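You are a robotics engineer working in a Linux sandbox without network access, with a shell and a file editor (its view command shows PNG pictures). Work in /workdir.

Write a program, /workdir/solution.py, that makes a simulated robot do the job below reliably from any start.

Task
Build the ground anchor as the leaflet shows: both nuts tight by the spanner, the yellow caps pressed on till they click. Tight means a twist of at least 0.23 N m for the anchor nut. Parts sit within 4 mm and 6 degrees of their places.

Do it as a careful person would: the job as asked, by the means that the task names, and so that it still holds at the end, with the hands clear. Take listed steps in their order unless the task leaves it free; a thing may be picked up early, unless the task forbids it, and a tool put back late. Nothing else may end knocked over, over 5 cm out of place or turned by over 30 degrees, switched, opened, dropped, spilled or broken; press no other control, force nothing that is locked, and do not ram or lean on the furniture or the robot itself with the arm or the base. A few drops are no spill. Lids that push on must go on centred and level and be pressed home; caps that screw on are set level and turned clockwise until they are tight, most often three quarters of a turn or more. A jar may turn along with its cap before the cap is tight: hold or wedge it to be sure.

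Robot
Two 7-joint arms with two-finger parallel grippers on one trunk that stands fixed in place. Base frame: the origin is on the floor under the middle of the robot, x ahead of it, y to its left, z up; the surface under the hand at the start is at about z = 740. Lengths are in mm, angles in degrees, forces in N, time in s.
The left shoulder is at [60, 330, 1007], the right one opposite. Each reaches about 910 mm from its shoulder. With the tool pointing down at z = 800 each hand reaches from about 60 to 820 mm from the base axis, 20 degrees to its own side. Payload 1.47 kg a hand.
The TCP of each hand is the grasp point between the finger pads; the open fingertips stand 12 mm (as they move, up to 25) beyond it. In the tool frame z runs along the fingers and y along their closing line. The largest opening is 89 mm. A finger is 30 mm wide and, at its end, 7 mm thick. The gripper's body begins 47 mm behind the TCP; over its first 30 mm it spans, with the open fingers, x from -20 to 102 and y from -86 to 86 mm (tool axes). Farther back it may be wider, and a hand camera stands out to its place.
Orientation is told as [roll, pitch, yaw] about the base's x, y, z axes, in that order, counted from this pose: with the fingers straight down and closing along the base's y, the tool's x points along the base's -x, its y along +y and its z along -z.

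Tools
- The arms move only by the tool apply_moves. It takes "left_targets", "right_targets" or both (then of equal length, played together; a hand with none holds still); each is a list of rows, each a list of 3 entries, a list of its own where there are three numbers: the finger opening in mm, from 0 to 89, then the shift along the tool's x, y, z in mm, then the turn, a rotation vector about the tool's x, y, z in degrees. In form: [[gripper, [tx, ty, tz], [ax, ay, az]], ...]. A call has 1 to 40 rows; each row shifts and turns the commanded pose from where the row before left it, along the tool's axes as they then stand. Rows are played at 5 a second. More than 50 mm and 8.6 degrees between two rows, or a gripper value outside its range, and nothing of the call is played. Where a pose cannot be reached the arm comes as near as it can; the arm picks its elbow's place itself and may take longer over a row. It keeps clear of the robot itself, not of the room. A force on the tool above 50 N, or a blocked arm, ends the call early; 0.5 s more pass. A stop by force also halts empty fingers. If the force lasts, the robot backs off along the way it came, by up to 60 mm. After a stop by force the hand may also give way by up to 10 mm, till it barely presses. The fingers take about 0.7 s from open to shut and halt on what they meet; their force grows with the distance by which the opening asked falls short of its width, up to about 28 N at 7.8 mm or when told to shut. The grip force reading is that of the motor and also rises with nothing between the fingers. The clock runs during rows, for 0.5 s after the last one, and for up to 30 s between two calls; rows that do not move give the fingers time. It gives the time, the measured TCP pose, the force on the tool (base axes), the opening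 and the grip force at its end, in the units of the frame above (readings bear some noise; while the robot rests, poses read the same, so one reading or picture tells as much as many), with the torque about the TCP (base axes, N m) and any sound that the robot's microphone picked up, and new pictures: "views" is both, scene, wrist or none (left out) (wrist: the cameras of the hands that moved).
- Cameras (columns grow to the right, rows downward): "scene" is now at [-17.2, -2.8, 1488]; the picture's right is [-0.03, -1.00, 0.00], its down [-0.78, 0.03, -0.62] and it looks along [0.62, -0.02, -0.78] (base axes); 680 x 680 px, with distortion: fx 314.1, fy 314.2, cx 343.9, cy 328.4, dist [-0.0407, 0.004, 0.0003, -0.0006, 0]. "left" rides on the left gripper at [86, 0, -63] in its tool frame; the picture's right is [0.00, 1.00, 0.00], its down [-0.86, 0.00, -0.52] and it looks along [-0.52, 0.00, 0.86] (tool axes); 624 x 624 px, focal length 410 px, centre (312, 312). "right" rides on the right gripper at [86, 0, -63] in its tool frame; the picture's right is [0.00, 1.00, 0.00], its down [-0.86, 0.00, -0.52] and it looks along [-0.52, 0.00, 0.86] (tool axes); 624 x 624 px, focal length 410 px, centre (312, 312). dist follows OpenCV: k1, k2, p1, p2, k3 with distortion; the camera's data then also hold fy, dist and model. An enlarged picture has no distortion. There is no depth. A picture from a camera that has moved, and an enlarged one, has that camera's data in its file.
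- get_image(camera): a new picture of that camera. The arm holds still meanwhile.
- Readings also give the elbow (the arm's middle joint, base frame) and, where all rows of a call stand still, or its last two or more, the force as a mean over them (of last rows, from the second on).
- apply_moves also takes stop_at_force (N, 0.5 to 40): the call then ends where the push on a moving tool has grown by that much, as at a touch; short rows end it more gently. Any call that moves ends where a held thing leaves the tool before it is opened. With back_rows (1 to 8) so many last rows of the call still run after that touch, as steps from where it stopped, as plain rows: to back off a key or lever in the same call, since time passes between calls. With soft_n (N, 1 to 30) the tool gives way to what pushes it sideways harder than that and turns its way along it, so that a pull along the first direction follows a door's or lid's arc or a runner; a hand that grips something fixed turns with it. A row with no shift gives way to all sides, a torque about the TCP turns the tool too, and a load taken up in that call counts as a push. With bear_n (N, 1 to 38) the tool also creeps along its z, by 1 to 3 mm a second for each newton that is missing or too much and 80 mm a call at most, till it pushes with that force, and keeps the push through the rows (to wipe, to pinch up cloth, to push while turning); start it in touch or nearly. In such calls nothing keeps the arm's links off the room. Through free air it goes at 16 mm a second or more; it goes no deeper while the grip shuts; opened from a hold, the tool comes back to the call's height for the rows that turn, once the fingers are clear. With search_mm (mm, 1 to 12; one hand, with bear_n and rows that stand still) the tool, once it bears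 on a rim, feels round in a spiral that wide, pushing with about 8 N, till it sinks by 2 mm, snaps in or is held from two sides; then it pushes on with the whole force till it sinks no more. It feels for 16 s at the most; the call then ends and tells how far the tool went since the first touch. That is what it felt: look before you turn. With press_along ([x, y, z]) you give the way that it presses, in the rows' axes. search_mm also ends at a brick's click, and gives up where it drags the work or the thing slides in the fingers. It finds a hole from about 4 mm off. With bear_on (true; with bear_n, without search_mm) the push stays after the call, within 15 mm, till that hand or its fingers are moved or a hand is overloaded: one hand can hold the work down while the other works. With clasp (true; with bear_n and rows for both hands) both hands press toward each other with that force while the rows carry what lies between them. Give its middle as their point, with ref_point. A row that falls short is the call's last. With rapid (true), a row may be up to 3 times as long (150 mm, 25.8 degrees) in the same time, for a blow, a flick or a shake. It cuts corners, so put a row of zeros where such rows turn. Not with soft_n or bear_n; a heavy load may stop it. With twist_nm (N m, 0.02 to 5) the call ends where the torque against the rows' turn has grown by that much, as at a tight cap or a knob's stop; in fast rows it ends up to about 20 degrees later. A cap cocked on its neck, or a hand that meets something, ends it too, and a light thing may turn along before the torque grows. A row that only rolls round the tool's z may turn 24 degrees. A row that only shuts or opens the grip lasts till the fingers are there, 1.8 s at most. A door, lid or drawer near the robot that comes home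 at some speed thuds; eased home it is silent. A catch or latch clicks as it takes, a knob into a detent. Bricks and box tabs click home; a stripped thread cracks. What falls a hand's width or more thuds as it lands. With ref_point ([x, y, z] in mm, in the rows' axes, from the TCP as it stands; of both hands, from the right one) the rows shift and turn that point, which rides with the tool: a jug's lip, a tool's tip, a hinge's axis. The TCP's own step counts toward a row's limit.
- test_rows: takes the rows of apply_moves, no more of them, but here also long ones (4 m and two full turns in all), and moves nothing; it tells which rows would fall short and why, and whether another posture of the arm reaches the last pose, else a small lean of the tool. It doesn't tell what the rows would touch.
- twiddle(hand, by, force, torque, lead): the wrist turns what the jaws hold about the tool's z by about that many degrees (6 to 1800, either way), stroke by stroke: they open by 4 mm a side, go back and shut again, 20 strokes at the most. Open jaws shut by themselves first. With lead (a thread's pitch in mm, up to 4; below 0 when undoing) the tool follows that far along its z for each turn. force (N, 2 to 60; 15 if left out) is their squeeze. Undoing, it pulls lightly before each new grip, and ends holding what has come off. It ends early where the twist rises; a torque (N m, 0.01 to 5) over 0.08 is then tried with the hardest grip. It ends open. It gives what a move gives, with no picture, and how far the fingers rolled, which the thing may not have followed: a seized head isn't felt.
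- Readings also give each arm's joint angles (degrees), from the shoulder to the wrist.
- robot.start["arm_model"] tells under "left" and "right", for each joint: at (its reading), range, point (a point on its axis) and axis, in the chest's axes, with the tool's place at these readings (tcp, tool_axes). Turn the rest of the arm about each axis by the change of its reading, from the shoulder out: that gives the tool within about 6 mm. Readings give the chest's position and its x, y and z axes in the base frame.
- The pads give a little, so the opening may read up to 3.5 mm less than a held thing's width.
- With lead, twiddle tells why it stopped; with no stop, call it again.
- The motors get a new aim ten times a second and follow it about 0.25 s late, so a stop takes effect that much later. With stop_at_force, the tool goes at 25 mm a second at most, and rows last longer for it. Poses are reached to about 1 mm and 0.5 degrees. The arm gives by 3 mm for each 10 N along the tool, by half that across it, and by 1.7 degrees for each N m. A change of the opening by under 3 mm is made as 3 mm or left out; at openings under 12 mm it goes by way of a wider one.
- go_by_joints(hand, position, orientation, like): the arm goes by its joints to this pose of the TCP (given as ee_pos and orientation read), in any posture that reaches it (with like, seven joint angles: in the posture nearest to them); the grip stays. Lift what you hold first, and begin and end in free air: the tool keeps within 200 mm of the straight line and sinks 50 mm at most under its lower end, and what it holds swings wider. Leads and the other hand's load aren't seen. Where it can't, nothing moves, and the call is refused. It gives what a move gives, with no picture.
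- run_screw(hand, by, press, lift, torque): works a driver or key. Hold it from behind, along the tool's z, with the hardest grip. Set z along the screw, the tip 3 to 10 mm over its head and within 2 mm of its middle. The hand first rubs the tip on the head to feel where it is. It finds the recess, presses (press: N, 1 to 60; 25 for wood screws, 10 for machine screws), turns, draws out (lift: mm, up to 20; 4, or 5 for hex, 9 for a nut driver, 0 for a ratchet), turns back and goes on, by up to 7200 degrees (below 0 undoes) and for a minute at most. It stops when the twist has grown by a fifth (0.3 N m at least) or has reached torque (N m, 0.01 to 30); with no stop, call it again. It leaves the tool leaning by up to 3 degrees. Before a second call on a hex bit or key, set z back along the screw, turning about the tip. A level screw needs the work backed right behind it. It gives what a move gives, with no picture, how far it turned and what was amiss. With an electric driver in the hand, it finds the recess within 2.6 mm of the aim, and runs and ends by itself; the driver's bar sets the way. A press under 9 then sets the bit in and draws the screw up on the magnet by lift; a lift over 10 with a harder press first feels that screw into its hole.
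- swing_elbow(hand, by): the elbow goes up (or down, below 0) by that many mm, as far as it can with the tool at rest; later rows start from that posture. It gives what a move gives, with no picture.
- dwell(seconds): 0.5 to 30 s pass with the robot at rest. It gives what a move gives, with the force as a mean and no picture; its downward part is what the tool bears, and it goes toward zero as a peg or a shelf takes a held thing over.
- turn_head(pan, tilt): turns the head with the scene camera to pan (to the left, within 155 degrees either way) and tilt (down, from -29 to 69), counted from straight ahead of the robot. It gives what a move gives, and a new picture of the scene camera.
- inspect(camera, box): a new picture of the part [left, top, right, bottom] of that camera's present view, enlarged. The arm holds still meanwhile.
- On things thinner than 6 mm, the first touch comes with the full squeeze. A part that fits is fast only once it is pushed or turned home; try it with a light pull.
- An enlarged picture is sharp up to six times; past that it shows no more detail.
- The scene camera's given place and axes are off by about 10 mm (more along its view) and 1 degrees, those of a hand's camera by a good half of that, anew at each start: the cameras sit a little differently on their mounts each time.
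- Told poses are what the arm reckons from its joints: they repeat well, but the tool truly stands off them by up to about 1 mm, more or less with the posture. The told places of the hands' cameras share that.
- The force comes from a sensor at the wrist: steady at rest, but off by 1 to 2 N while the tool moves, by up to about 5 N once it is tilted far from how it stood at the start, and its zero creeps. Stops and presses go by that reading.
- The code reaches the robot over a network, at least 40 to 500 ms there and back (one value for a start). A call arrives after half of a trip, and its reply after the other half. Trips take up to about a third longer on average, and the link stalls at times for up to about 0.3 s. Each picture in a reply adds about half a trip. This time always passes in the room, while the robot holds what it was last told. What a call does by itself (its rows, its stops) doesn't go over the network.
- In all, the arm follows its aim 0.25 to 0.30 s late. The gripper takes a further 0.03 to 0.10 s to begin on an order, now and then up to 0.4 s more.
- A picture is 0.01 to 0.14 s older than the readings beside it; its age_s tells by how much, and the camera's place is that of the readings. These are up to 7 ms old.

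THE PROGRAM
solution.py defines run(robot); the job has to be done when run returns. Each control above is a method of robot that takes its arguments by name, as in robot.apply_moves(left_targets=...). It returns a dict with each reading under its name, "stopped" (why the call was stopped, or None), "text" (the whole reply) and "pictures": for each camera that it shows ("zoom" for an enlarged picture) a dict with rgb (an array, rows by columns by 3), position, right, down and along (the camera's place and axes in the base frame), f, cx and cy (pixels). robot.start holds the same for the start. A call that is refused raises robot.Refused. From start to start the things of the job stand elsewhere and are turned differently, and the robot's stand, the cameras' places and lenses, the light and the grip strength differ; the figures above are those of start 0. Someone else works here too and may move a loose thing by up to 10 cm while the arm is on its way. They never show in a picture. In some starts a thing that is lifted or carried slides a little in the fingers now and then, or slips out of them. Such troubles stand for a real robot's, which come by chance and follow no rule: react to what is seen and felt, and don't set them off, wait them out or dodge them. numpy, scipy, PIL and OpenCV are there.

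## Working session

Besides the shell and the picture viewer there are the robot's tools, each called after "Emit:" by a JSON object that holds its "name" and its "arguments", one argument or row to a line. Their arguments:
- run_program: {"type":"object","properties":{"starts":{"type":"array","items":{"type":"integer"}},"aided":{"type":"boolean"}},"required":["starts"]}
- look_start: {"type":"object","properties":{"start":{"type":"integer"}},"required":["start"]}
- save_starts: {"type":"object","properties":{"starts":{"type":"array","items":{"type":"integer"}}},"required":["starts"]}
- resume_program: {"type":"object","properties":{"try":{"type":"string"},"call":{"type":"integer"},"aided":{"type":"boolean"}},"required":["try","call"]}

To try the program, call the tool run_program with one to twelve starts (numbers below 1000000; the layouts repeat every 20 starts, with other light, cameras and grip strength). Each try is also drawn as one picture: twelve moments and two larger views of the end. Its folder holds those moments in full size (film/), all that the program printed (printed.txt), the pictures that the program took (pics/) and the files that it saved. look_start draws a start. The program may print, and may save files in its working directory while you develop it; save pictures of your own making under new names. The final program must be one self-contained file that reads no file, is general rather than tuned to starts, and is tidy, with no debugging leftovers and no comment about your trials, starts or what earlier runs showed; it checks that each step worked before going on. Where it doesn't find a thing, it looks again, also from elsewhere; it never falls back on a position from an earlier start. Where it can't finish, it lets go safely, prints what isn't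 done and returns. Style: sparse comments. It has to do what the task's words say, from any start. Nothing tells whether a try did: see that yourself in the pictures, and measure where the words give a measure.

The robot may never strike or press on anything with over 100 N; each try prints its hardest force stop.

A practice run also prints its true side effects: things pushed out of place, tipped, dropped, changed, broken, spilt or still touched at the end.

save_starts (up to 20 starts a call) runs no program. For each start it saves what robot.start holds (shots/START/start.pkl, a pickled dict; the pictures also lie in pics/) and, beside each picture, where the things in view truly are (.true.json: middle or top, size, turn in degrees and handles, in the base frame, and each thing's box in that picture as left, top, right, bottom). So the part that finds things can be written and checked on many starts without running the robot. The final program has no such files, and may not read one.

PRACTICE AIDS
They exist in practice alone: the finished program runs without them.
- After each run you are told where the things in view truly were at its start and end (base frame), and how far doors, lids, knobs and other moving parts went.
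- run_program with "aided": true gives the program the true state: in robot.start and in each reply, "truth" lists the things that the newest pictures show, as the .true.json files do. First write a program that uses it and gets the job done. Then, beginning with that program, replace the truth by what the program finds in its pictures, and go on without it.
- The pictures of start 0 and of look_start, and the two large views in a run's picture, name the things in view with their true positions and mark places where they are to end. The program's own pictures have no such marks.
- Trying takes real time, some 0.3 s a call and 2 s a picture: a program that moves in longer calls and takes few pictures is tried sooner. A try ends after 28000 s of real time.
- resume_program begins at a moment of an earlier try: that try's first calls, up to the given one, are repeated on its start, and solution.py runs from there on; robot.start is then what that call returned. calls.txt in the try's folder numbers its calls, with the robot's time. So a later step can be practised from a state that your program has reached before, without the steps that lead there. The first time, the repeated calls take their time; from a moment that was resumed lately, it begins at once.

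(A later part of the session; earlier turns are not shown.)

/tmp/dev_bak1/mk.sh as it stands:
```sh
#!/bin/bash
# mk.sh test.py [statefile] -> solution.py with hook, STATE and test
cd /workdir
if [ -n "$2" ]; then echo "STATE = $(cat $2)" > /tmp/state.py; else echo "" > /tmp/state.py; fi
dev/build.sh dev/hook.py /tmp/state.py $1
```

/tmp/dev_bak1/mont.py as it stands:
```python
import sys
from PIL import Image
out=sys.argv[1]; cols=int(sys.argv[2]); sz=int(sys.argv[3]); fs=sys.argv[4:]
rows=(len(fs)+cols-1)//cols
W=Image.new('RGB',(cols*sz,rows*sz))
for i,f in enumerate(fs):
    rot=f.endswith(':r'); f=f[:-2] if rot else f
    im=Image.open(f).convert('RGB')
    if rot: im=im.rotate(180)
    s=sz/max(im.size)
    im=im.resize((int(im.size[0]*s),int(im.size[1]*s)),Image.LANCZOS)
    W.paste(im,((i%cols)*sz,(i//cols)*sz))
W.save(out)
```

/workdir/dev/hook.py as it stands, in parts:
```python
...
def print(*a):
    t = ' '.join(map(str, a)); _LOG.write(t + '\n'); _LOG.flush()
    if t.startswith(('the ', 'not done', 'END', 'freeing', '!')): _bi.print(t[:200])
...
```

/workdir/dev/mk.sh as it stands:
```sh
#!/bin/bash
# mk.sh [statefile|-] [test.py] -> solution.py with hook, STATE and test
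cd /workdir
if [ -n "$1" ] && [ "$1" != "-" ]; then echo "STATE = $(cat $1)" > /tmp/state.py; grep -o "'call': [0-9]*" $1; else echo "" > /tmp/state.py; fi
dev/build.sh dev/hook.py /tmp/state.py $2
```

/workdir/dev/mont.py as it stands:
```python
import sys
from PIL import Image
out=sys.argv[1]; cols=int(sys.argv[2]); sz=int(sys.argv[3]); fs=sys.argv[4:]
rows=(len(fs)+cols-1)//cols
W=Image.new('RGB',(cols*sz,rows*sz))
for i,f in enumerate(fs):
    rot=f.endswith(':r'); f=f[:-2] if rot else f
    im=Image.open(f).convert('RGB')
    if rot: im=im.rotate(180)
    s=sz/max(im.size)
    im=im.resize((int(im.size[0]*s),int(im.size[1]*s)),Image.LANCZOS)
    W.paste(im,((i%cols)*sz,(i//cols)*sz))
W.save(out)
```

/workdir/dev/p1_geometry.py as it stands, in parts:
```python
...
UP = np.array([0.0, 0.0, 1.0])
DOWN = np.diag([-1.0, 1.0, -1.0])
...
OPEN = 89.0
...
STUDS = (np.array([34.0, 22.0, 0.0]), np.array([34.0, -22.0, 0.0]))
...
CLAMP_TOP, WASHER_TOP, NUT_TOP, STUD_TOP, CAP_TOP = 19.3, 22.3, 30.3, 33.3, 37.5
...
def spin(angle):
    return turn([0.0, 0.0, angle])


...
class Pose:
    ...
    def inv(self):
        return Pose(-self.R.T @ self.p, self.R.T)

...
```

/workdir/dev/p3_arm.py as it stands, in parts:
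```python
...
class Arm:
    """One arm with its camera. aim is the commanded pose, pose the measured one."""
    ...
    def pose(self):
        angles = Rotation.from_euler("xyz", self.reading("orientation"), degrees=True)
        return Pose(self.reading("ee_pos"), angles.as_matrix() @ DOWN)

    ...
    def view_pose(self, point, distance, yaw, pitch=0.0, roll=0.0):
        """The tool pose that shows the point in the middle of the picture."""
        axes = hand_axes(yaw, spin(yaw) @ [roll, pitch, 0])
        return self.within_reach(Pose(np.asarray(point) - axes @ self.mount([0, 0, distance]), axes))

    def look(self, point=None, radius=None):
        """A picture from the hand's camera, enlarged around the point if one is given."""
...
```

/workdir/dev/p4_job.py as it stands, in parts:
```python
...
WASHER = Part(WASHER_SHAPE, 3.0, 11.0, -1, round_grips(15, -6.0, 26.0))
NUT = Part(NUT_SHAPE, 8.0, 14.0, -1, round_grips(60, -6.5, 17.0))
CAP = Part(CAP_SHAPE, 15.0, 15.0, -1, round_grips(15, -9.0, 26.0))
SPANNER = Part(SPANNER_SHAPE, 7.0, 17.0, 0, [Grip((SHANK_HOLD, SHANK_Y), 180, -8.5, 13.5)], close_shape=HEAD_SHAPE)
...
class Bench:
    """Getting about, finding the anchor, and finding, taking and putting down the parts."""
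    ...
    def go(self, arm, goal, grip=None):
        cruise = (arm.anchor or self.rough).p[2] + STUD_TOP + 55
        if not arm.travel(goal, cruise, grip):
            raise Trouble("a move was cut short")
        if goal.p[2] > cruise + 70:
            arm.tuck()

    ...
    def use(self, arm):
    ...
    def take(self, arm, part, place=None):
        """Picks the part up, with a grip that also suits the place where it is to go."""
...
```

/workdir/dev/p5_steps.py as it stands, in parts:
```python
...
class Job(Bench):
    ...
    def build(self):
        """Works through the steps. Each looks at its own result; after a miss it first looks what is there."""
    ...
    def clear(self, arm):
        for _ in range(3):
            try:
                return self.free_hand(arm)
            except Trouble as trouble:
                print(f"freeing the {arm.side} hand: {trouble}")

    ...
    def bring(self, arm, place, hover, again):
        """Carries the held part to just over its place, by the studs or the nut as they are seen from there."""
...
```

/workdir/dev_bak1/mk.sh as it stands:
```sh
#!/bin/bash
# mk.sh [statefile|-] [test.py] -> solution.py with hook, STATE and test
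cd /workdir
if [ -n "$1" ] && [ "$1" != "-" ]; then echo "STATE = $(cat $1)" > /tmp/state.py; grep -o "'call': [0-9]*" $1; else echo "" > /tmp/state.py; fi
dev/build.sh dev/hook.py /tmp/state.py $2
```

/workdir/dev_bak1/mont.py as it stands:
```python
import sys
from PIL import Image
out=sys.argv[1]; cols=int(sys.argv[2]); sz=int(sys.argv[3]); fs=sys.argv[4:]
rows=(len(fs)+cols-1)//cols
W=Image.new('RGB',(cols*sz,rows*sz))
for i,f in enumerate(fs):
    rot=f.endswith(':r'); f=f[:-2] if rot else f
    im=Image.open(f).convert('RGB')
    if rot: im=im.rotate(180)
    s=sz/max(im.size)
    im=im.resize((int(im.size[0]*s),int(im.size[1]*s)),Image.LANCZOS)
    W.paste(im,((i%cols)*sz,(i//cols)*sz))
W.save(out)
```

Emit:
{"name": "run_program", "arguments": {
  "starts": [20,21,28,33,35,22,30,34,36,37,38,39]
}}

```text
start 20: the program ran to its end; ended at 877 s after 299 calls; force stops 2, the hardest at 70 N; side effects: none; picture: runs/023_start20/film.png
truly, at the start (base frame, mm): anchor ring middle [471.0, 238.0, 763.0], turned 157.0 degrees; ring clamp middle [335.0, 220.0, 758.0], turned -158.0 degrees; thick washer middle [480.0, -95.0, 760.0], turned -90.0 degrees; thick washer middle [480.0, -165.0, 760.0], turned -90.0 degrees; anchor nut middle [410.0, -95.0, 761.0], turned -90.0 degrees; nut cap middle [327.0, -89.0, 759.0], turned -117.0 degrees; anchor nut middle [410.0, -165.0, 761.0], turned -90.0 degrees; nut cap middle [348.0, -148.0, 759.0], turned -13.0 degrees; anchor slab middle [412.0, 70.0, 789.0], turned -90.0 degrees; fitting spanner middle [280.0, 39.0, 764.0], turned -90.0 degrees; ground anchor board middle [390.0, 70.0, 752.0], turned -90.0 degrees; anchor leaflet middle [677.0, 176.0, 873.0], turned -85.0 degrees
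truly, at the end (base frame, mm): anchor ring middle [394.0, 71.0, 799.0], turned -91.0 degrees; ring clamp middle [436.0, 71.0, 805.0], turned -90.0 degrees; thick washer middle [445.0, 92.0, 813.0], turned -166.0 degrees; thick washer middle [445.0, 48.0, 813.0], turned -159.0 degrees; anchor nut middle [445.0, 92.0, 819.0], turned -165.0 degrees; nut cap middle [327.0, -89.0, 759.0], turned -117.0 degrees; anchor nut middle [445.0, 48.0, 819.0], turned -164.0 degrees; nut cap middle [348.0, -148.0, 759.0], turned -13.0 degrees
the spanner put back: a move was cut short
the spanner put back: a move was cut short
the spanner put back: a move was cut short
the spanner put back: a move was cut short
the spanner put back: a move was cut short
the spanner put back: a move was cut short
not done: the spanner put back
not done: the left cap pressed on
not done: the right cap pressed on
END left 3 t 876.6 real 1081 cpu 121

start 21: the program ran to its end; ended at 789 s after 311 calls; force stops 0; side effects: none; picture: runs/023_start21/film.png
truly, at the start (base frame, mm): anchor ring middle [507.0, 201.0, 761.0], turned 170.0 degrees; ring clamp middle [376.0, 186.0, 758.0], turned 55.0 degrees; thick washer middle [530.0, -145.0, 760.0], turned -90.0 degrees; thick washer middle [530.0, -215.0, 760.0], turned -90.0 degrees; anchor nut middle [460.0, -145.0, 761.0], turned -90.0 degrees; nut cap middle [415.0, -142.0, 759.0], turned 130.0 degrees; anchor nut middle [460.0, -215.0, 761.0], turned -90.0 degrees; nut cap middle [389.0, -194.0, 759.0], turned -78.0 degrees; anchor slab middle [462.0, 20.0, 789.0], turned -90.0 degrees; ground anchor board middle [440.0, 20.0, 752.0], turned -90.0 degrees; fitting spanner middle [330.0, -11.0, 764.0], turned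 -90.0 degrees; anchor leaflet middle [746.0, 18.0, 873.0], turned -83.0 degrees
truly, at the end (base frame, mm): anchor ring middle [445.0, 22.0, 799.0], turned -90.0 degrees; ring clamp middle [487.0, 20.0, 805.0], turned -90.0 degrees; thick washer middle [496.0, 43.0, 813.0], turned -157.0 degrees; thick washer middle [496.0, -2.0, 813.0], turned -158.0 degrees; anchor nut middle [495.0, 43.0, 819.0], turned -104.0 degrees; nut cap middle [495.0, 43.0, 824.0], turned -165.0 degrees; anchor nut middle [495.0, -1.0, 819.0], turned -166.0 degrees; nut cap middle [495.0, -1.0, 824.0], turned -16.0 degrees; fitting spanner middle [331.0, -11.0, 764.0], turned -90.0 degrees
END left 0 t 789.2 real 1058 cpu 20

start 28: the program ran to its end; ended at 798 s after 307 calls; force stops 0; side effects: none; picture: runs/023_start28/film.png
truly, at the start (base frame, mm): anchor ring middle [484.0, 231.0, 765.0], turned 51.0 degrees; ring clamp middle [346.0, 175.0, 758.0], turned -146.0 degrees; thick washer middle [480.0, -145.0, 760.0], turned -90.0 degrees; thick washer middle [480.0, -215.0, 760.0], turned -90.0 degrees; anchor nut middle [410.0, -145.0, 761.0], turned -90.0 degrees; nut cap middle [341.0, -124.0, 759.0], turned 113.0 degrees; anchor nut middle [410.0, -215.0, 761.0], turned -90.0 degrees; nut cap middle [340.0, -215.0, 759.0], turned -90.0 degrees; anchor slab middle [412.0, 20.0, 789.0], turned -90.0 degrees; ground anchor board middle [390.0, 20.0, 752.0], turned -90.0 degrees; fitting spanner middle [280.0, -11.0, 764.0], turned -90.0 degrees; anchor leaflet middle [696.0, -36.0, 873.0], turned -90.0 degrees
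truly, at the end (base frame, mm): anchor ring middle [394.0, 21.0, 799.0], turned -90.0 degrees; ring clamp middle [436.0, 20.0, 805.0], turned -90.0 degrees; thick washer middle [445.0, 43.0, 813.0], turned -167.0 degrees; thick washer middle [445.0, -1.0, 813.0], turned -167.0 degrees; anchor nut middle [445.0, 43.0, 819.0], turned -106.0 degrees; nut cap middle [445.0, 43.0, 824.0], turned 172.0 degrees; anchor nut middle [445.0, -1.0, 819.0], turned -164.0 degrees; nut cap middle [445.0, -1.0, 824.0], turned -30.0 degrees
END left 0 t 797.9 real 1035 cpu 20

start 33: the program ran to its end; ended at 852 s after 311 calls; force stops 0; side effects: none; picture: runs/023_start33/film.png
truly, at the start (base frame, mm): anchor ring middle [445.0, 194.0, 761.0], turned -102.0 degrees; ring clamp middle [355.0, 230.0, 758.0], turned -90.0 degrees; thick washer middle [480.0, -145.0, 760.0], turned -90.0 degrees; thick washer middle [480.0, -215.0, 760.0], turned -90.0 degrees; anchor nut middle [410.0, -145.0, 761.0], turned -90.0 degrees; nut cap middle [364.0, -154.0, 759.0], turned -54.0 degrees; anchor nut middle [410.0, -215.0, 761.0], turned -90.0 degrees; nut cap middle [340.0, -215.0, 759.0], turned -90.0 degrees; anchor slab middle [412.0, 20.0, 789.0], turned -90.0 degrees; ground anchor board middle [390.0, 20.0, 752.0], turned -90.0 degrees; fitting spanner middle [280.0, -11.0, 764.0], turned -90.0 degrees; anchor leaflet middle [706.0, 89.0, 873.0], turned -93.0 degrees
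truly, at the end (base frame, mm): anchor ring middle [394.0, 21.0, 799.0], turned -90.0 degrees; ring clamp middle [436.0, 20.0, 805.0], turned -90.0 degrees; thick washer middle [445.0, 43.0, 813.0], turned -166.0 degrees; thick washer middle [446.0, -1.0, 813.0], turned -166.0 degrees; anchor nut middle [446.0, 43.0, 819.0], turned -106.0 degrees; nut cap middle [446.0, -1.0, 824.0], turned -24.0 degrees; anchor nut middle [446.0, -1.0, 819.0], turned -165.0 degrees; nut cap middle [446.0, 43.0, 824.0], turned -31.0 degrees
END left 0 t 852.2 real 1057 cpu 21

start 35: the program ran to its end; ended at 820 s after 310 calls; force stops 0; side effects: none; picture: runs/023_start35/film.png
truly, at the start (base frame, mm): anchor ring middle [569.0, 139.0, 765.0], turned 54.0 degrees; ring clamp middle [442.0, 68.0, 758.0], turned 99.0 degrees; thick washer middle [580.0, -245.0, 760.0], turned -90.0 degrees; thick washer middle [580.0, -315.0, 760.0], turned -90.0 degrees; anchor nut middle [510.0, -245.0, 761.0], turned -90.0 degrees; nut cap middle [422.0, -233.0, 759.0], turned 95.0 degrees; anchor nut middle [510.0, -315.0, 761.0], turned -90.0 degrees; nut cap middle [440.0, -315.0, 759.0], turned -90.0 degrees; anchor slab middle [513.0, -80.0, 789.0], turned -90.0 degrees; ground anchor board middle [490.0, -80.0, 752.0], turned -90.0 degrees; fitting spanner middle [381.0, -111.0, 764.0], turned -90.0 degrees; anchor leaflet middle [803.0, 3.0, 873.0], turned -90.0 degrees
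truly, at the end (base frame, mm): anchor ring middle [494.0, -78.0, 799.0], turned -89.0 degrees; ring clamp middle [536.0, -78.0, 805.0], turned -90.0 degrees; thick washer middle [546.0, -57.0, 813.0], turned -167.0 degrees; thick washer middle [545.0, -101.0, 813.0], turned -167.0 degrees; anchor nut middle [546.0, -57.0, 819.0], turned -104.0 degrees; nut cap middle [546.0, -57.0, 824.0], turned 170.0 degrees; anchor nut middle [546.0, -101.0, 819.0], turned -167.0 degrees; nut cap middle [546.0, -101.0, 824.0], turned 0.0 degrees; fitting spanner middle [381.0, -111.0, 764.0], turned -91.0 degrees
END left 0 t 820.0 real 1026 cpu 20

start 22: the program ran to its end; ended at 835 s after 306 calls; force stops 0; side effects: none; picture: runs/023_start22/film.png
truly, at the start (base frame, mm): anchor ring middle [457.0, 196.0, 763.0], turned -162.0 degrees; ring clamp middle [355.0, 230.0, 758.0], turned -90.0 degrees; thick washer middle [480.0, -145.0, 760.0], turned -90.0 degrees; thick washer middle [480.0, -215.0, 760.0], turned -90.0 degrees; anchor nut middle [410.0, -145.0, 761.0], turned -90.0 degrees; nut cap middle [340.0, -145.0, 759.0], turned -90.0 degrees; anchor nut middle [410.0, -215.0, 761.0], turned -90.0 degrees; nut cap middle [340.0, -215.0, 759.0], turned -90.0 degrees; anchor slab middle [413.0, 20.0, 789.0], turned -90.0 degrees; ground anchor board middle [390.0, 20.0, 752.0], turned -90.0 degrees; fitting spanner middle [280.0, -11.0, 764.0], turned -90.0 degrees; anchor leaflet middle [712.0, 26.0, 873.0], turned -98.0 degrees
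truly, at the end (base frame, mm): anchor ring middle [395.0, 20.0, 799.0], turned -90.0 degrees; ring clamp middle [436.0, 20.0, 805.0], turned -90.0 degrees; thick washer middle [446.0, 42.0, 813.0], turned -162.0 degrees; thick washer middle [446.0, -1.0, 813.0], turned -167.0 degrees; anchor nut middle [446.0, 43.0, 819.0], turned -106.0 degrees; nut cap middle [446.0, 43.0, 824.0], turned -30.0 degrees; anchor nut middle [446.0, -1.0, 819.0], turned -170.0 degrees; nut cap middle [446.0, -1.0, 824.0], turned -15.0 degrees
END left 0 t 834.7 real 1093 cpu 20

start 30: the program ran to its end; ended at 810 s after 302 calls; force stops 0; side effects: none; picture: runs/023_start30/film.png
truly, at the start (base frame, mm): anchor ring middle [453.0, 196.0, 763.0], turned -83.0 degrees; ring clamp middle [353.0, 156.0, 758.0], turned 178.0 degrees; thick washer middle [480.0, -145.0, 760.0], turned -90.0 degrees; thick washer middle [480.0, -215.0, 760.0], turned -90.0 degrees; anchor nut middle [410.0, -145.0, 761.0], turned -90.0 degrees; nut cap middle [331.0, -167.0, 759.0], turned 32.0 degrees; anchor nut middle [410.0, -215.0, 761.0], turned -90.0 degrees; nut cap middle [340.0, -215.0, 759.0], turned -90.0 degrees; anchor slab middle [412.0, 20.0, 789.0], turned -90.0 degrees; ground anchor board middle [390.0, 20.0, 752.0], turned -90.0 degrees; anchor leaflet middle [706.0, 72.0, 873.0], turned -89.0 degrees; fitting spanner middle [280.0, -11.0, 764.0], turned -90.0 degrees
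truly, at the end (base frame, mm): anchor ring middle [394.0, 20.0, 799.0], turned -90.0 degrees; ring clamp middle [436.0, 20.0, 805.0], turned -90.0 degrees; thick washer middle [446.0, 43.0, 813.0], turned -160.0 degrees; thick washer middle [445.0, -1.0, 813.0], turned -161.0 degrees; anchor nut middle [445.0, 43.0, 819.0], turned -102.0 degrees; nut cap middle [445.0, -1.0, 824.0], turned 92.0 degrees; anchor nut middle [445.0, -1.0, 819.0], turned -166.0 degrees; nut cap middle [445.0, 43.0, 824.0], turned -30.0 degrees
END left 0 t 809.8 real 997 cpu 20

start 34: the program ran to its end; ended at 907 s after 311 calls; force stops 0; side effects: none; picture: runs/023_start34/film.png
truly, at the start (base frame, mm): anchor ring middle [488.0, 255.0, 761.0], turned -173.0 degrees; ring clamp middle [345.0, 254.0, 758.0], turned 76.0 degrees; thick washer middle [480.0, -95.0, 760.0], turned -90.0 degrees; thick washer middle [480.0, -165.0, 760.0], turned -90.0 degrees; anchor nut middle [410.0, -95.0, 761.0], turned -90.0 degrees; nut cap middle [345.0, -62.0, 759.0], turned 118.0 degrees; anchor nut middle [410.0, -165.0, 761.0], turned -90.0 degrees; nut cap middle [364.0, -174.0, 759.0], turned 150.0 degrees; anchor slab middle [412.0, 70.0, 789.0], turned -90.0 degrees; ground anchor board middle [390.0, 70.0, 752.0], turned -90.0 degrees; fitting spanner middle [280.0, 39.0, 764.0], turned -90.0 degrees; anchor leaflet middle [698.0, 116.0, 873.0], turned -99.0 degrees
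truly, at the end (base frame, mm): anchor ring middle [394.0, 72.0, 799.0], turned -91.0 degrees; ring clamp middle [436.0, 71.0, 805.0], turned -90.0 degrees; thick washer middle [446.0, 93.0, 813.0], turned -168.0 degrees; thick washer middle [446.0, 49.0, 813.0], turned -165.0 degrees; anchor nut middle [445.0, 93.0, 819.0], turned -166.0 degrees; nut cap middle [445.0, 93.0, 824.0], turned 163.0 degrees; anchor nut middle [445.0, 49.0, 819.0], turned -163.0 degrees; nut cap middle [445.0, 49.0, 824.0], turned -150.0 degrees; anchor slab middle [413.0, 71.0, 789.0], turned -90.0 degrees
END left 0 t 906.5 real 1123 cpu 22

start 36: the program ran to its end; ended at 780 s after 312 calls; force stops 0; side effects: none; picture: runs/023_start36/film.png
truly, at the start (base frame, mm): anchor ring middle [564.0, 180.0, 765.0], turned -90.0 degrees; ring clamp middle [455.0, 180.0, 758.0], turned -90.0 degrees; thick washer middle [580.0, -195.0, 760.0], turned -90.0 degrees; thick washer middle [580.0, -265.0, 760.0], turned -90.0 degrees; anchor nut middle [510.0, -195.0, 761.0], turned -90.0 degrees; nut cap middle [440.0, -195.0, 759.0], turned -90.0 degrees; anchor nut middle [510.0, -265.0, 761.0], turned -90.0 degrees; nut cap middle [456.0, -256.0, 759.0], turned -52.0 degrees; fitting spanner middle [380.0, -61.0, 764.0], turned -90.0 degrees; anchor slab middle [513.0, -30.0, 789.0], turned -90.0 degrees; ground anchor board middle [490.0, -30.0, 752.0], turned -90.0 degrees
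truly, at the end (base frame, mm): anchor ring middle [494.0, -30.0, 799.0], turned -91.0 degrees; ring clamp middle [536.0, -30.0, 805.0], turned -90.0 degrees; thick washer middle [546.0, -8.0, 813.0], turned -166.0 degrees; thick washer middle [545.0, -51.0, 813.0], turned -167.0 degrees; anchor nut middle [546.0, -7.0, 819.0], turned -103.0 degrees; nut cap middle [546.0, -51.0, 824.0], turned -15.0 degrees; anchor nut middle [546.0, -51.0, 819.0], turned -168.0 degrees; nut cap middle [546.0, -7.0, 824.0], turned 23.0 degrees; fitting spanner middle [381.0, -61.0, 764.0], turned -90.0 degrees
END left 0 t 780.2 real 1016 cpu 21

start 37: the program ran to its end; ended at 845 s after 311 calls; force stops 0; side effects: none; picture: runs/023_start37/film.png
truly, at the start (base frame, mm): anchor ring middle [454.0, 212.0, 765.0], turned -80.0 degrees; ring clamp middle [343.0, 193.0, 758.0], turned 104.0 degrees; thick washer middle [480.0, -145.0, 760.0], turned -90.0 degrees; thick washer middle [480.0, -215.0, 760.0], turned -90.0 degrees; anchor nut middle [410.0, -145.0, 761.0], turned -90.0 degrees; nut cap middle [368.0, -148.0, 759.0], turned -11.0 degrees; anchor nut middle [410.0, -215.0, 761.0], turned -90.0 degrees; nut cap middle [340.0, -215.0, 759.0], turned -90.0 degrees; anchor slab middle [412.0, 20.0, 789.0], turned -90.0 degrees; ground anchor board middle [390.0, 20.0, 752.0], turned -90.0 degrees; fitting spanner middle [280.0, -11.0, 764.0], turned -90.0 degrees; anchor leaflet middle [682.0, 14.0, 873.0], turned -88.0 degrees
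truly, at the end (base frame, mm): anchor ring middle [395.0, 20.0, 799.0], turned -90.0 degrees; ring clamp middle [436.0, 22.0, 805.0], turned -90.0 degrees; thick washer middle [445.0, 43.0, 813.0], turned -166.0 degrees; thick washer middle [445.0, -1.0, 813.0], turned -161.0 degrees; anchor nut middle [446.0, 43.0, 819.0], turned -103.0 degrees; nut cap middle [446.0, 43.0, 824.0], turned 48.0 degrees; nut cap middle [446.0, -1.0, 824.0], turned -15.0 degrees; fitting spanner middle [281.0, -11.0, 764.0], turned -90.0 degrees
END left 0 t 845.0 real 1067 cpu 21

start 38: the program ran to its end; ended at 803 s after 308 calls; force stops 0; side effects: none; picture: runs/023_start38/film.png
truly, at the start (base frame, mm): anchor ring middle [468.0, 256.0, 764.0], turned 146.0 degrees; ring clamp middle [355.0, 230.0, 758.0], turned -90.0 degrees; thick washer middle [480.0, -145.0, 760.0], turned -90.0 degrees; thick washer middle [480.0, -215.0, 760.0], turned -90.0 degrees; anchor nut middle [410.0, -145.0, 761.0], turned -90.0 degrees; nut cap middle [324.0, -159.0, 759.0], turned -166.0 degrees; anchor nut middle [410.0, -215.0, 761.0], turned -90.0 degrees; nut cap middle [340.0, -215.0, 759.0], turned -90.0 degrees; anchor slab middle [412.0, 20.0, 789.0], turned -90.0 degrees; ground anchor board middle [390.0, 20.0, 752.0], turned -90.0 degrees; anchor leaflet middle [700.0, 35.0, 873.0], turned -97.0 degrees; fitting spanner middle [280.0, -11.0, 764.0], turned -90.0 degrees
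truly, at the end (base frame, mm): anchor ring middle [395.0, 21.0, 799.0], turned -90.0 degrees; ring clamp middle [436.0, 21.0, 805.0], turned -90.0 degrees; thick washer middle [445.0, 43.0, 813.0], turned -161.0 degrees; thick washer middle [445.0, -1.0, 813.0], turned -161.0 degrees; anchor nut middle [445.0, 43.0, 819.0], turned -105.0 degrees; nut cap middle [445.0, -1.0, 824.0], turned -106.0 degrees; anchor nut middle [445.0, -1.0, 819.0], turned -168.0 degrees; nut cap middle [445.0, 43.0, 824.0], turned -30.0 degrees
END left 0 t 802.7 real 1022 cpu 20

start 39: the program ran to its end; ended at 802 s after 307 calls; force stops 0; side effects: none; picture: runs/023_start39/film.png
truly, at the start (base frame, mm): anchor ring middle [564.0, 230.0, 765.0], turned -90.0 degrees; ring clamp middle [460.0, 250.0, 758.0], turned 129.0 degrees; thick washer middle [580.0, -145.0, 760.0], turned -90.0 degrees; thick washer middle [580.0, -215.0, 760.0], turned -90.0 degrees; anchor nut middle [510.0, -145.0, 761.0], turned -90.0 degrees; nut cap middle [440.0, -145.0, 759.0], turned -90.0 degrees; anchor nut middle [510.0, -215.0, 761.0], turned -90.0 degrees; nut cap middle [472.0, -224.0, 759.0], turned -95.0 degrees; anchor slab middle [513.0, 20.0, 789.0], turned -90.0 degrees; ground anchor board middle [490.0, 20.0, 752.0], turned -90.0 degrees; fitting spanner middle [380.0, -11.0, 764.0], turned -90.0 degrees; anchor leaflet middle [773.0, -39.0, 873.0], turned -85.0 degrees
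truly, at the end (base frame, mm): anchor ring middle [494.0, 20.0, 799.0], turned -90.0 degrees; ring clamp middle [536.0, 21.0, 805.0], turned -90.0 degrees; thick washer middle [545.0, 42.0, 813.0], turned -162.0 degrees; thick washer middle [545.0, -2.0, 813.0], turned -166.0 degrees; anchor nut middle [546.0, 43.0, 819.0], turned -102.0 degrees; nut cap middle [546.0, 43.0, 824.0], turned -29.0 degrees; nut cap middle [546.0, -1.0, 824.0], turned -35.0 degrees; fitting spanner middle [382.0, -12.0, 764.0], turned -91.0 degrees
END left 0 t 802.3 real 998 cpu 20
```

```bash
cd /workdir && grep -n "^STEP" runs/023_start20/log.txt | cut -c1-80; awk '/^STEP 8.0/{f=1} f' runs/023_start20/log.txt | head -24 | cut -c1-330
```

```text
5:STEP 0.0 the ring laid in its groove call 23 t 38.4 real 30 cpu 3
29:STEP 1.0 the clamp put on call 42 t 88.2 real 71 cpu 4
56:STEP 2.0 the left washer put on call 83 t 170.3 real 143 cpu 9
78:STEP 3.0 the right washer put on call 101 t 200.4 real 173 cpu 10
102:STEP 4.0 the left nut run down call 120 t 229.7 real 205 cpu 11
132:STEP 5.0 the right nut run down call 146 t 401.8 real 470 cpu 12
172:STEP 6.0 the left nut tightened call 180 t 138.8 real 725 cpu 14
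210:STEP 7.0 the right nut tightened call 214 t 646.4 real 811 cpu 19
235:STEP 8.0 the spanner put back call 237 t 675.6 real 870 cpu 19
239:STEP 8.1 the spanner put back call 239 t 678.8 real 872 cpu 19
268:STEP 8.2 the spanner put back call 257 t 740.3 real 941 cpu 53
272:STEP 8.3 the spanner put back call 259 t 743.9 real 943 cpu 53
301:STEP 8.4 the spanner put back call 277 t 804.2 real 1008 cpu 86
305:STEP 8.5 the spanner put back call 279 t 809.1 real 1011 cpu 86
STEP 8.0 the spanner put back call 237 t 675.6 real 870 cpu 19
  #238 t677.3 l apply p[324.5 48.0 881.1] o[-0.4 -0.2 141.8] F[0.4 0.3 -0.6] T[-0.04 0.06 0.0] w3.8/0.1 E[57 316 1304] J[33 -9 14 142 2 47 7] stopped in row 7 (left hand): the held thing left the tool
the spanner put back: a move was cut short
  #239 t678.8 l apply p[324.3 47.7 911.7] o[-0.3 -0.2 142.0] F[-0.4 0.5 -1.1] T[-0.07 -0.05 0.0] w3.8/0.1 E[44 326 1304] J[33 -12 14 139 3 53 6]
STEP 8.1 the spanner put back call 239 t 678.8 real 872 cpu 19
  #240 t682.1 l apply p[413.3 22.0 942.5] o[-0.1 -0.1 90.0] F[-0.3 0.6 -0.8] T[-0.09 -0.01 0.0] w89.0/0.1 E[105 292 1299] J[32 1 9 120 0 59 -49]
  #242 t684.9 l apply p[281.6 9.2 954.2] o[-0.1 15.1 90.1] F[0.1 0.5 -0.7] T[-0.12 0.03 0.01] w89.0/0.0 E[0 365 1296] J[39 -23 12 145 19 48 -52]
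    v74 spanner [275.02 -34.48 768.10 | 0.1 0.2 y-73.2] sup 0.08 col False
  #244 t687.1 l apply p[313.8 65.0 1007.3] o[0.2 21.9 90.0] F[-0.1 0.5 -0.7] T[-0.12 0.0 0.03] w89.0/0.0 E[-30 396 1283] J[36 -32 0 145 22 56 -63]
    v75 spanner [355.65 -11.67 767.14 | -0.0 0.0 y-55.9] sup 0.53 col True
    v75 spanner [275.10 110.89 770.60 | -0.2 -0.1 y125.5] sup 0.43 col True
  #246 t694.7 l apply p[413.5 -140.3 1007.4] o[0.2 21.9 90.0] F[-0.2 0.4 -0.6] T[-0.11 0.0 0.03] w89.0/0.1 E[132 258 1287] J[41 10 8 104 17 51 -50]
    v76 spanner [293.66 -12.90 768.62 | 0.0 0.0 y175.1] sup 0.25 col True
    v76 spanner [460.24 -28.72 768.64 | 0.0 0.2 y27.1] sup 0.27 col True
  #248 t702.0 l apply p[413.0 64.6 1007.5] o[0.0 22.0 90.1] F[-0.2 0.4 -0.7] T[-0.11 0.0 0.03] w89.0/0.0 E[40 343 1304] J[30 -15 -1 130 23 56 -73]
    v77 spanner [352.17 -10.98 798.44 | -0.1 -0.1 y-61.5] sup 0.38 col True
    v77 spanner [293.38 96.56 798.67 | -0.1 0.0 y119.9] sup 0.30 col True
    v77 spanner [449.93 54.23 799.60 | -0.1 0.1 y-111.9] sup 0.21 col True
    v77 spanner [356.19 -7.93 817.59 | 0.0 -0.1 y-61.3] sup 0.38 col True
    v77 spanner [300.65 92.61 818.66 | -0.0 -0.0 y119.7] sup 0.30 col True
    v77 spanner [447.34 50.99 818.83 | -0.2 0.1 y-110.0] sup 0.23 col True
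    v77 spanner [342.63 -12.41 766.55 | 0.0 -0.2 y-62.5] sup 0.43 col True
    v77 spanner [281.87 106.35 765.05 | 0.2 -0.1 y119.2] sup 0.34 col True
    v77 spanner [524.95 10.95 768.38 | -0.1 -0.0 y-89.1] sup 0.32 col False
```

View /workdir/runs/023_start20/film.png

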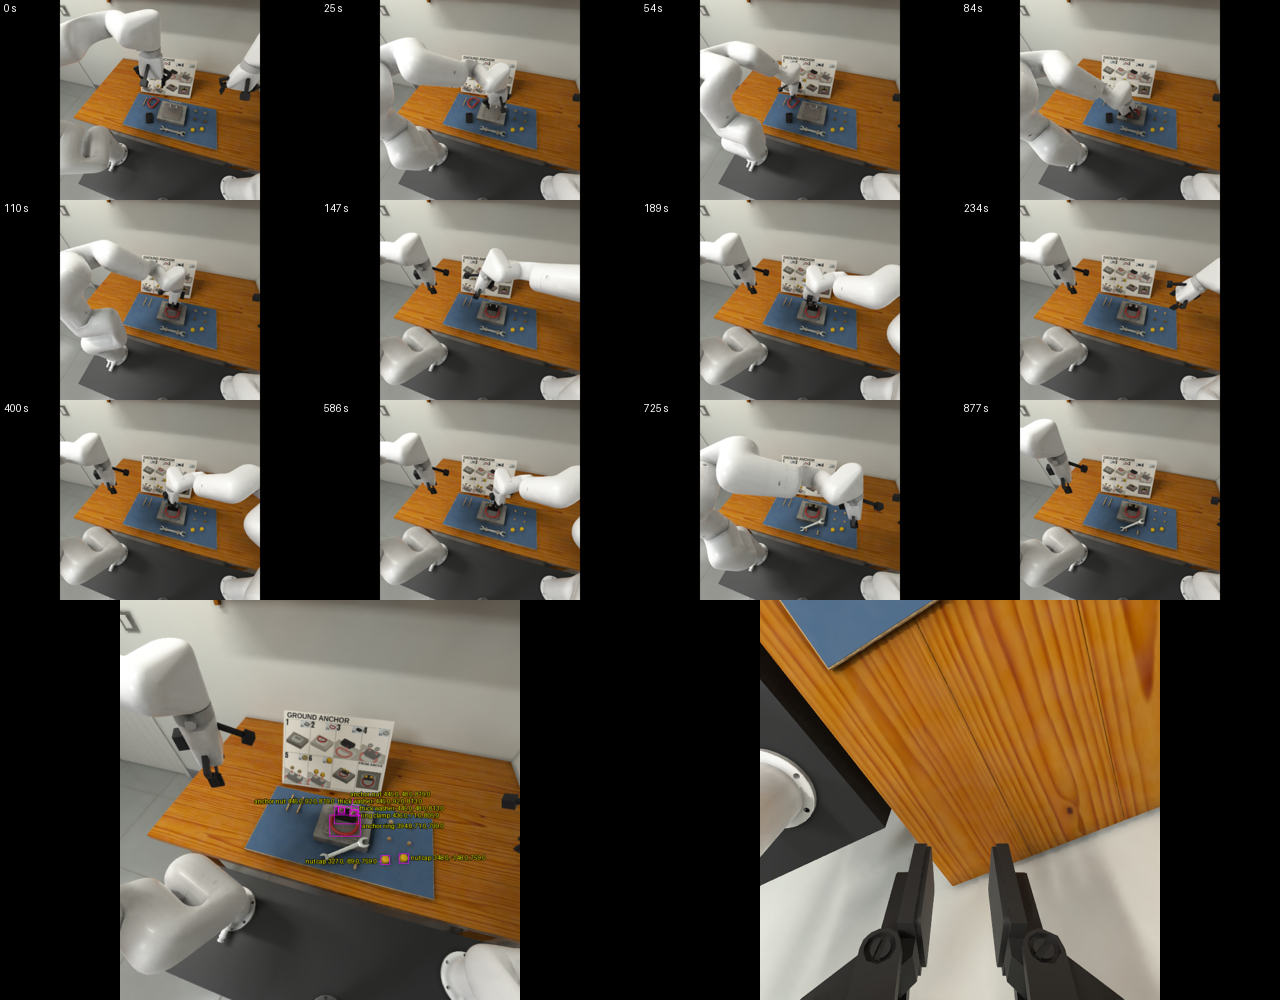

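```bash
cd /workdir && awk '/^STEP 8.1/{f=1} f' runs/023_start20/log.txt | sed -n 22,36p | sed -E 's/E\[[^]]*\] J\[[^]]*\]//' | cut -c1-300;  python3 dev/mont.py /tmp/m.png 2 600 runs/023_start20/o075.jpg runs/023_start20/o077.jpg
```

```text
  #250 t717.2 l apply p[394.4 269.6 1007.0] o[0.0 22.0 90.1] F[-0.2 0.4 -0.9] T[-0.12 -0.01 0.03] w89.0/0.0 
    v78 spanner [510.12 414.88 766.74 | 0.1 0.4 y105.5] sup 0.32 col True
  #252 t725.5 l apply p[302.7 -140.4 1007.7] o[0.0 22.1 89.7] F[-0.3 0.7 -0.9] T[-0.16 -0.02 0.03] w89.0/0.0 
    v79 spanner [288.59 0.89 746.83 | -0.1 0.0 y174.4] sup 0.25 col True
  #254 t732.2 l apply p[473.3 -140.1 1008.1] o[0.0 22.2 89.8] F[0.0 0.6 -0.8] T[-0.15 0.02 0.01] w89.0/0.1 
  #256 t738.9 l apply p[406.6 -307.5 1013.7] o[0.4 27.2 90.2] F[9.5 38.5 3.3] T[-3.57 1.02 -1.16] w89.0/0.0 
the spanner put back: a move was cut short
  #257 t740.3 l apply p[408.6 -310.9 1034.8] o[-0.8 26.0 89.5] F[9.2 38.2 -18.8] T[-3.31 0.03 -1.18] w89.0/0.2 
STEP 8.2 the spanner put back call 257 t 740.3 real 941 cpu 53
  #258 t742.4 l apply p[381.1 -202.1 1020.6] o[1.2 7.6 91.3] F[0.5 0.7 0.8] T[-0.14 0.05 -0.01] w89.0/0.5  stops so far: 1, the hardest at 70 N stopped in row 8 (right hand): the force on the tool passed its limit at 70 N (the readings are from after the stop) (hand on the other arm)
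the spanner put back: a move was cut short
  #259 t743.9 l apply p[380.0 -203.1 1047.4] o[1.1 8.7 90.9] F[-0.3 0.6 -1.2] T[-0.12 -0.02 0.01] w89.0/0.1  stops so far: 1, the hardest at 70 N
STEP 8.3 the spanner put back call 259 t 743.9 real 943 cpu 53
  #260 t747.0 l apply p[412.7 22.6 944.2] o[0.2 -0.1 89.9] F[-0.2 0.6 -0.8] T[-0.09 -0.01 0.0] w89.0/0.2  stops so far: 1, the hardest at 70 N
  #262 t749.8 l apply p[282.5 8.9 954.4] o[-0.5 14.8 89.9] F[-0.3 0.9 -1.1] T[-0.19 -0.02 0.03] w89.0/0.1  stops so far: 1, the hardest at 70 N
```

View /tmp/m.png

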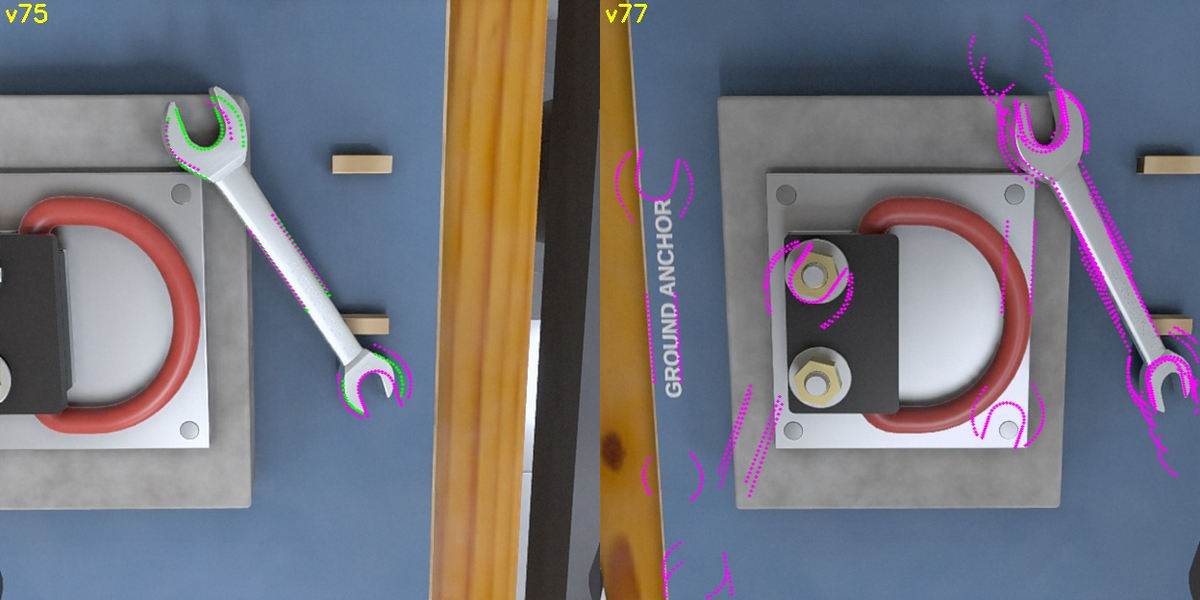

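```bash
cd /workdir && cat > dev/dropper.py <<'E'


# ---- practice only: lets the held part fall during the next carry
_D = dict(armed=False, rng=None)
_call2 = Arm.call
def _cd(self, control, **a):
    key = f'{self.side}_targets'
    if _D['armed'] and control == 'apply_moves' and self.part and len(a.get(key, [])) > 5 and 'stop_at_force' not in a:
        rows = a[key]; flat = [k for k, r in enumerate(rows) if np.hypot(*r[1][:2]) > 3]
        if len(flat) > 3:
            lo = _D.get('from', 0.3)
            k = flat[int(_D['rng'].uniform(lo, 1) * len(flat))]
            rows = rows[:k] + [[min(self.width + 12, 89.0), r[1], r[2]] for r in rows[k:k + 2]]
            _D['armed'] = False; name = self.part.name
            r = _call2(self, control, **{**a, key: rows})
            r['stopped'] = 'the held thing left the tool'; self.grip = rows[-1][0]; self.aim = self.pose
            print('! dropped', name, (self.anchor.inv()(self.pose.p)).round())
            return r
    return _call2(self, control, **a)
Arm.call = _cd
E
cat > dev/t1.py <<'E'


def run(robot):
    j = Job(robot); _D['rng'] = np.random.default_rng(int(abs(robot.start['left_ee_pos'][1]) * 10))
    j.steps = j.steps[:2]; j.build()
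    lf = Bench.lies_free
    j.lies_free = lambda part, local: lf(j, part, local) and (part is SPANNER or local.p[1] < -150)
    j.steps = [('drops',)]
    for k, (arm, part, top) in enumerate([(j.right, WASHER, WASHER_TOP)] * 2 + [(j.right, NUT, NUT_TOP)] * 2 + [(j.right, CAP, CAP_TOP)] * 2):
        try:
            j.use(arm); j.take(arm, part); _D['armed'] = True
            place = Pose(STUDS[k % 2] + top * UP, spin((-90 if part is CAP else 180) + (Pose(R=DOWN) @ arm.held).yaw))
            j.bring(arm, place, 16, True)
        except Trouble as t:
            pass
        j.clear(arm)
    arm = j.right
    j.go(arm, arm.view_pose(arm.anchor([0, -50, -20]), 300, -90, 15), OPEN); v = arm.look(arm.anchor([0, -50, -20]), 170)
    cv2.imwrite('end.jpg', np.clip(255 * (v.image / 255) ** .8, 0, 255)[:, :, ::-1])
E
cat dev/dropper.py dev/t1.py > /tmp/t.py; dev/mk.sh - /tmp/t.py
```

```text
(no output)
```

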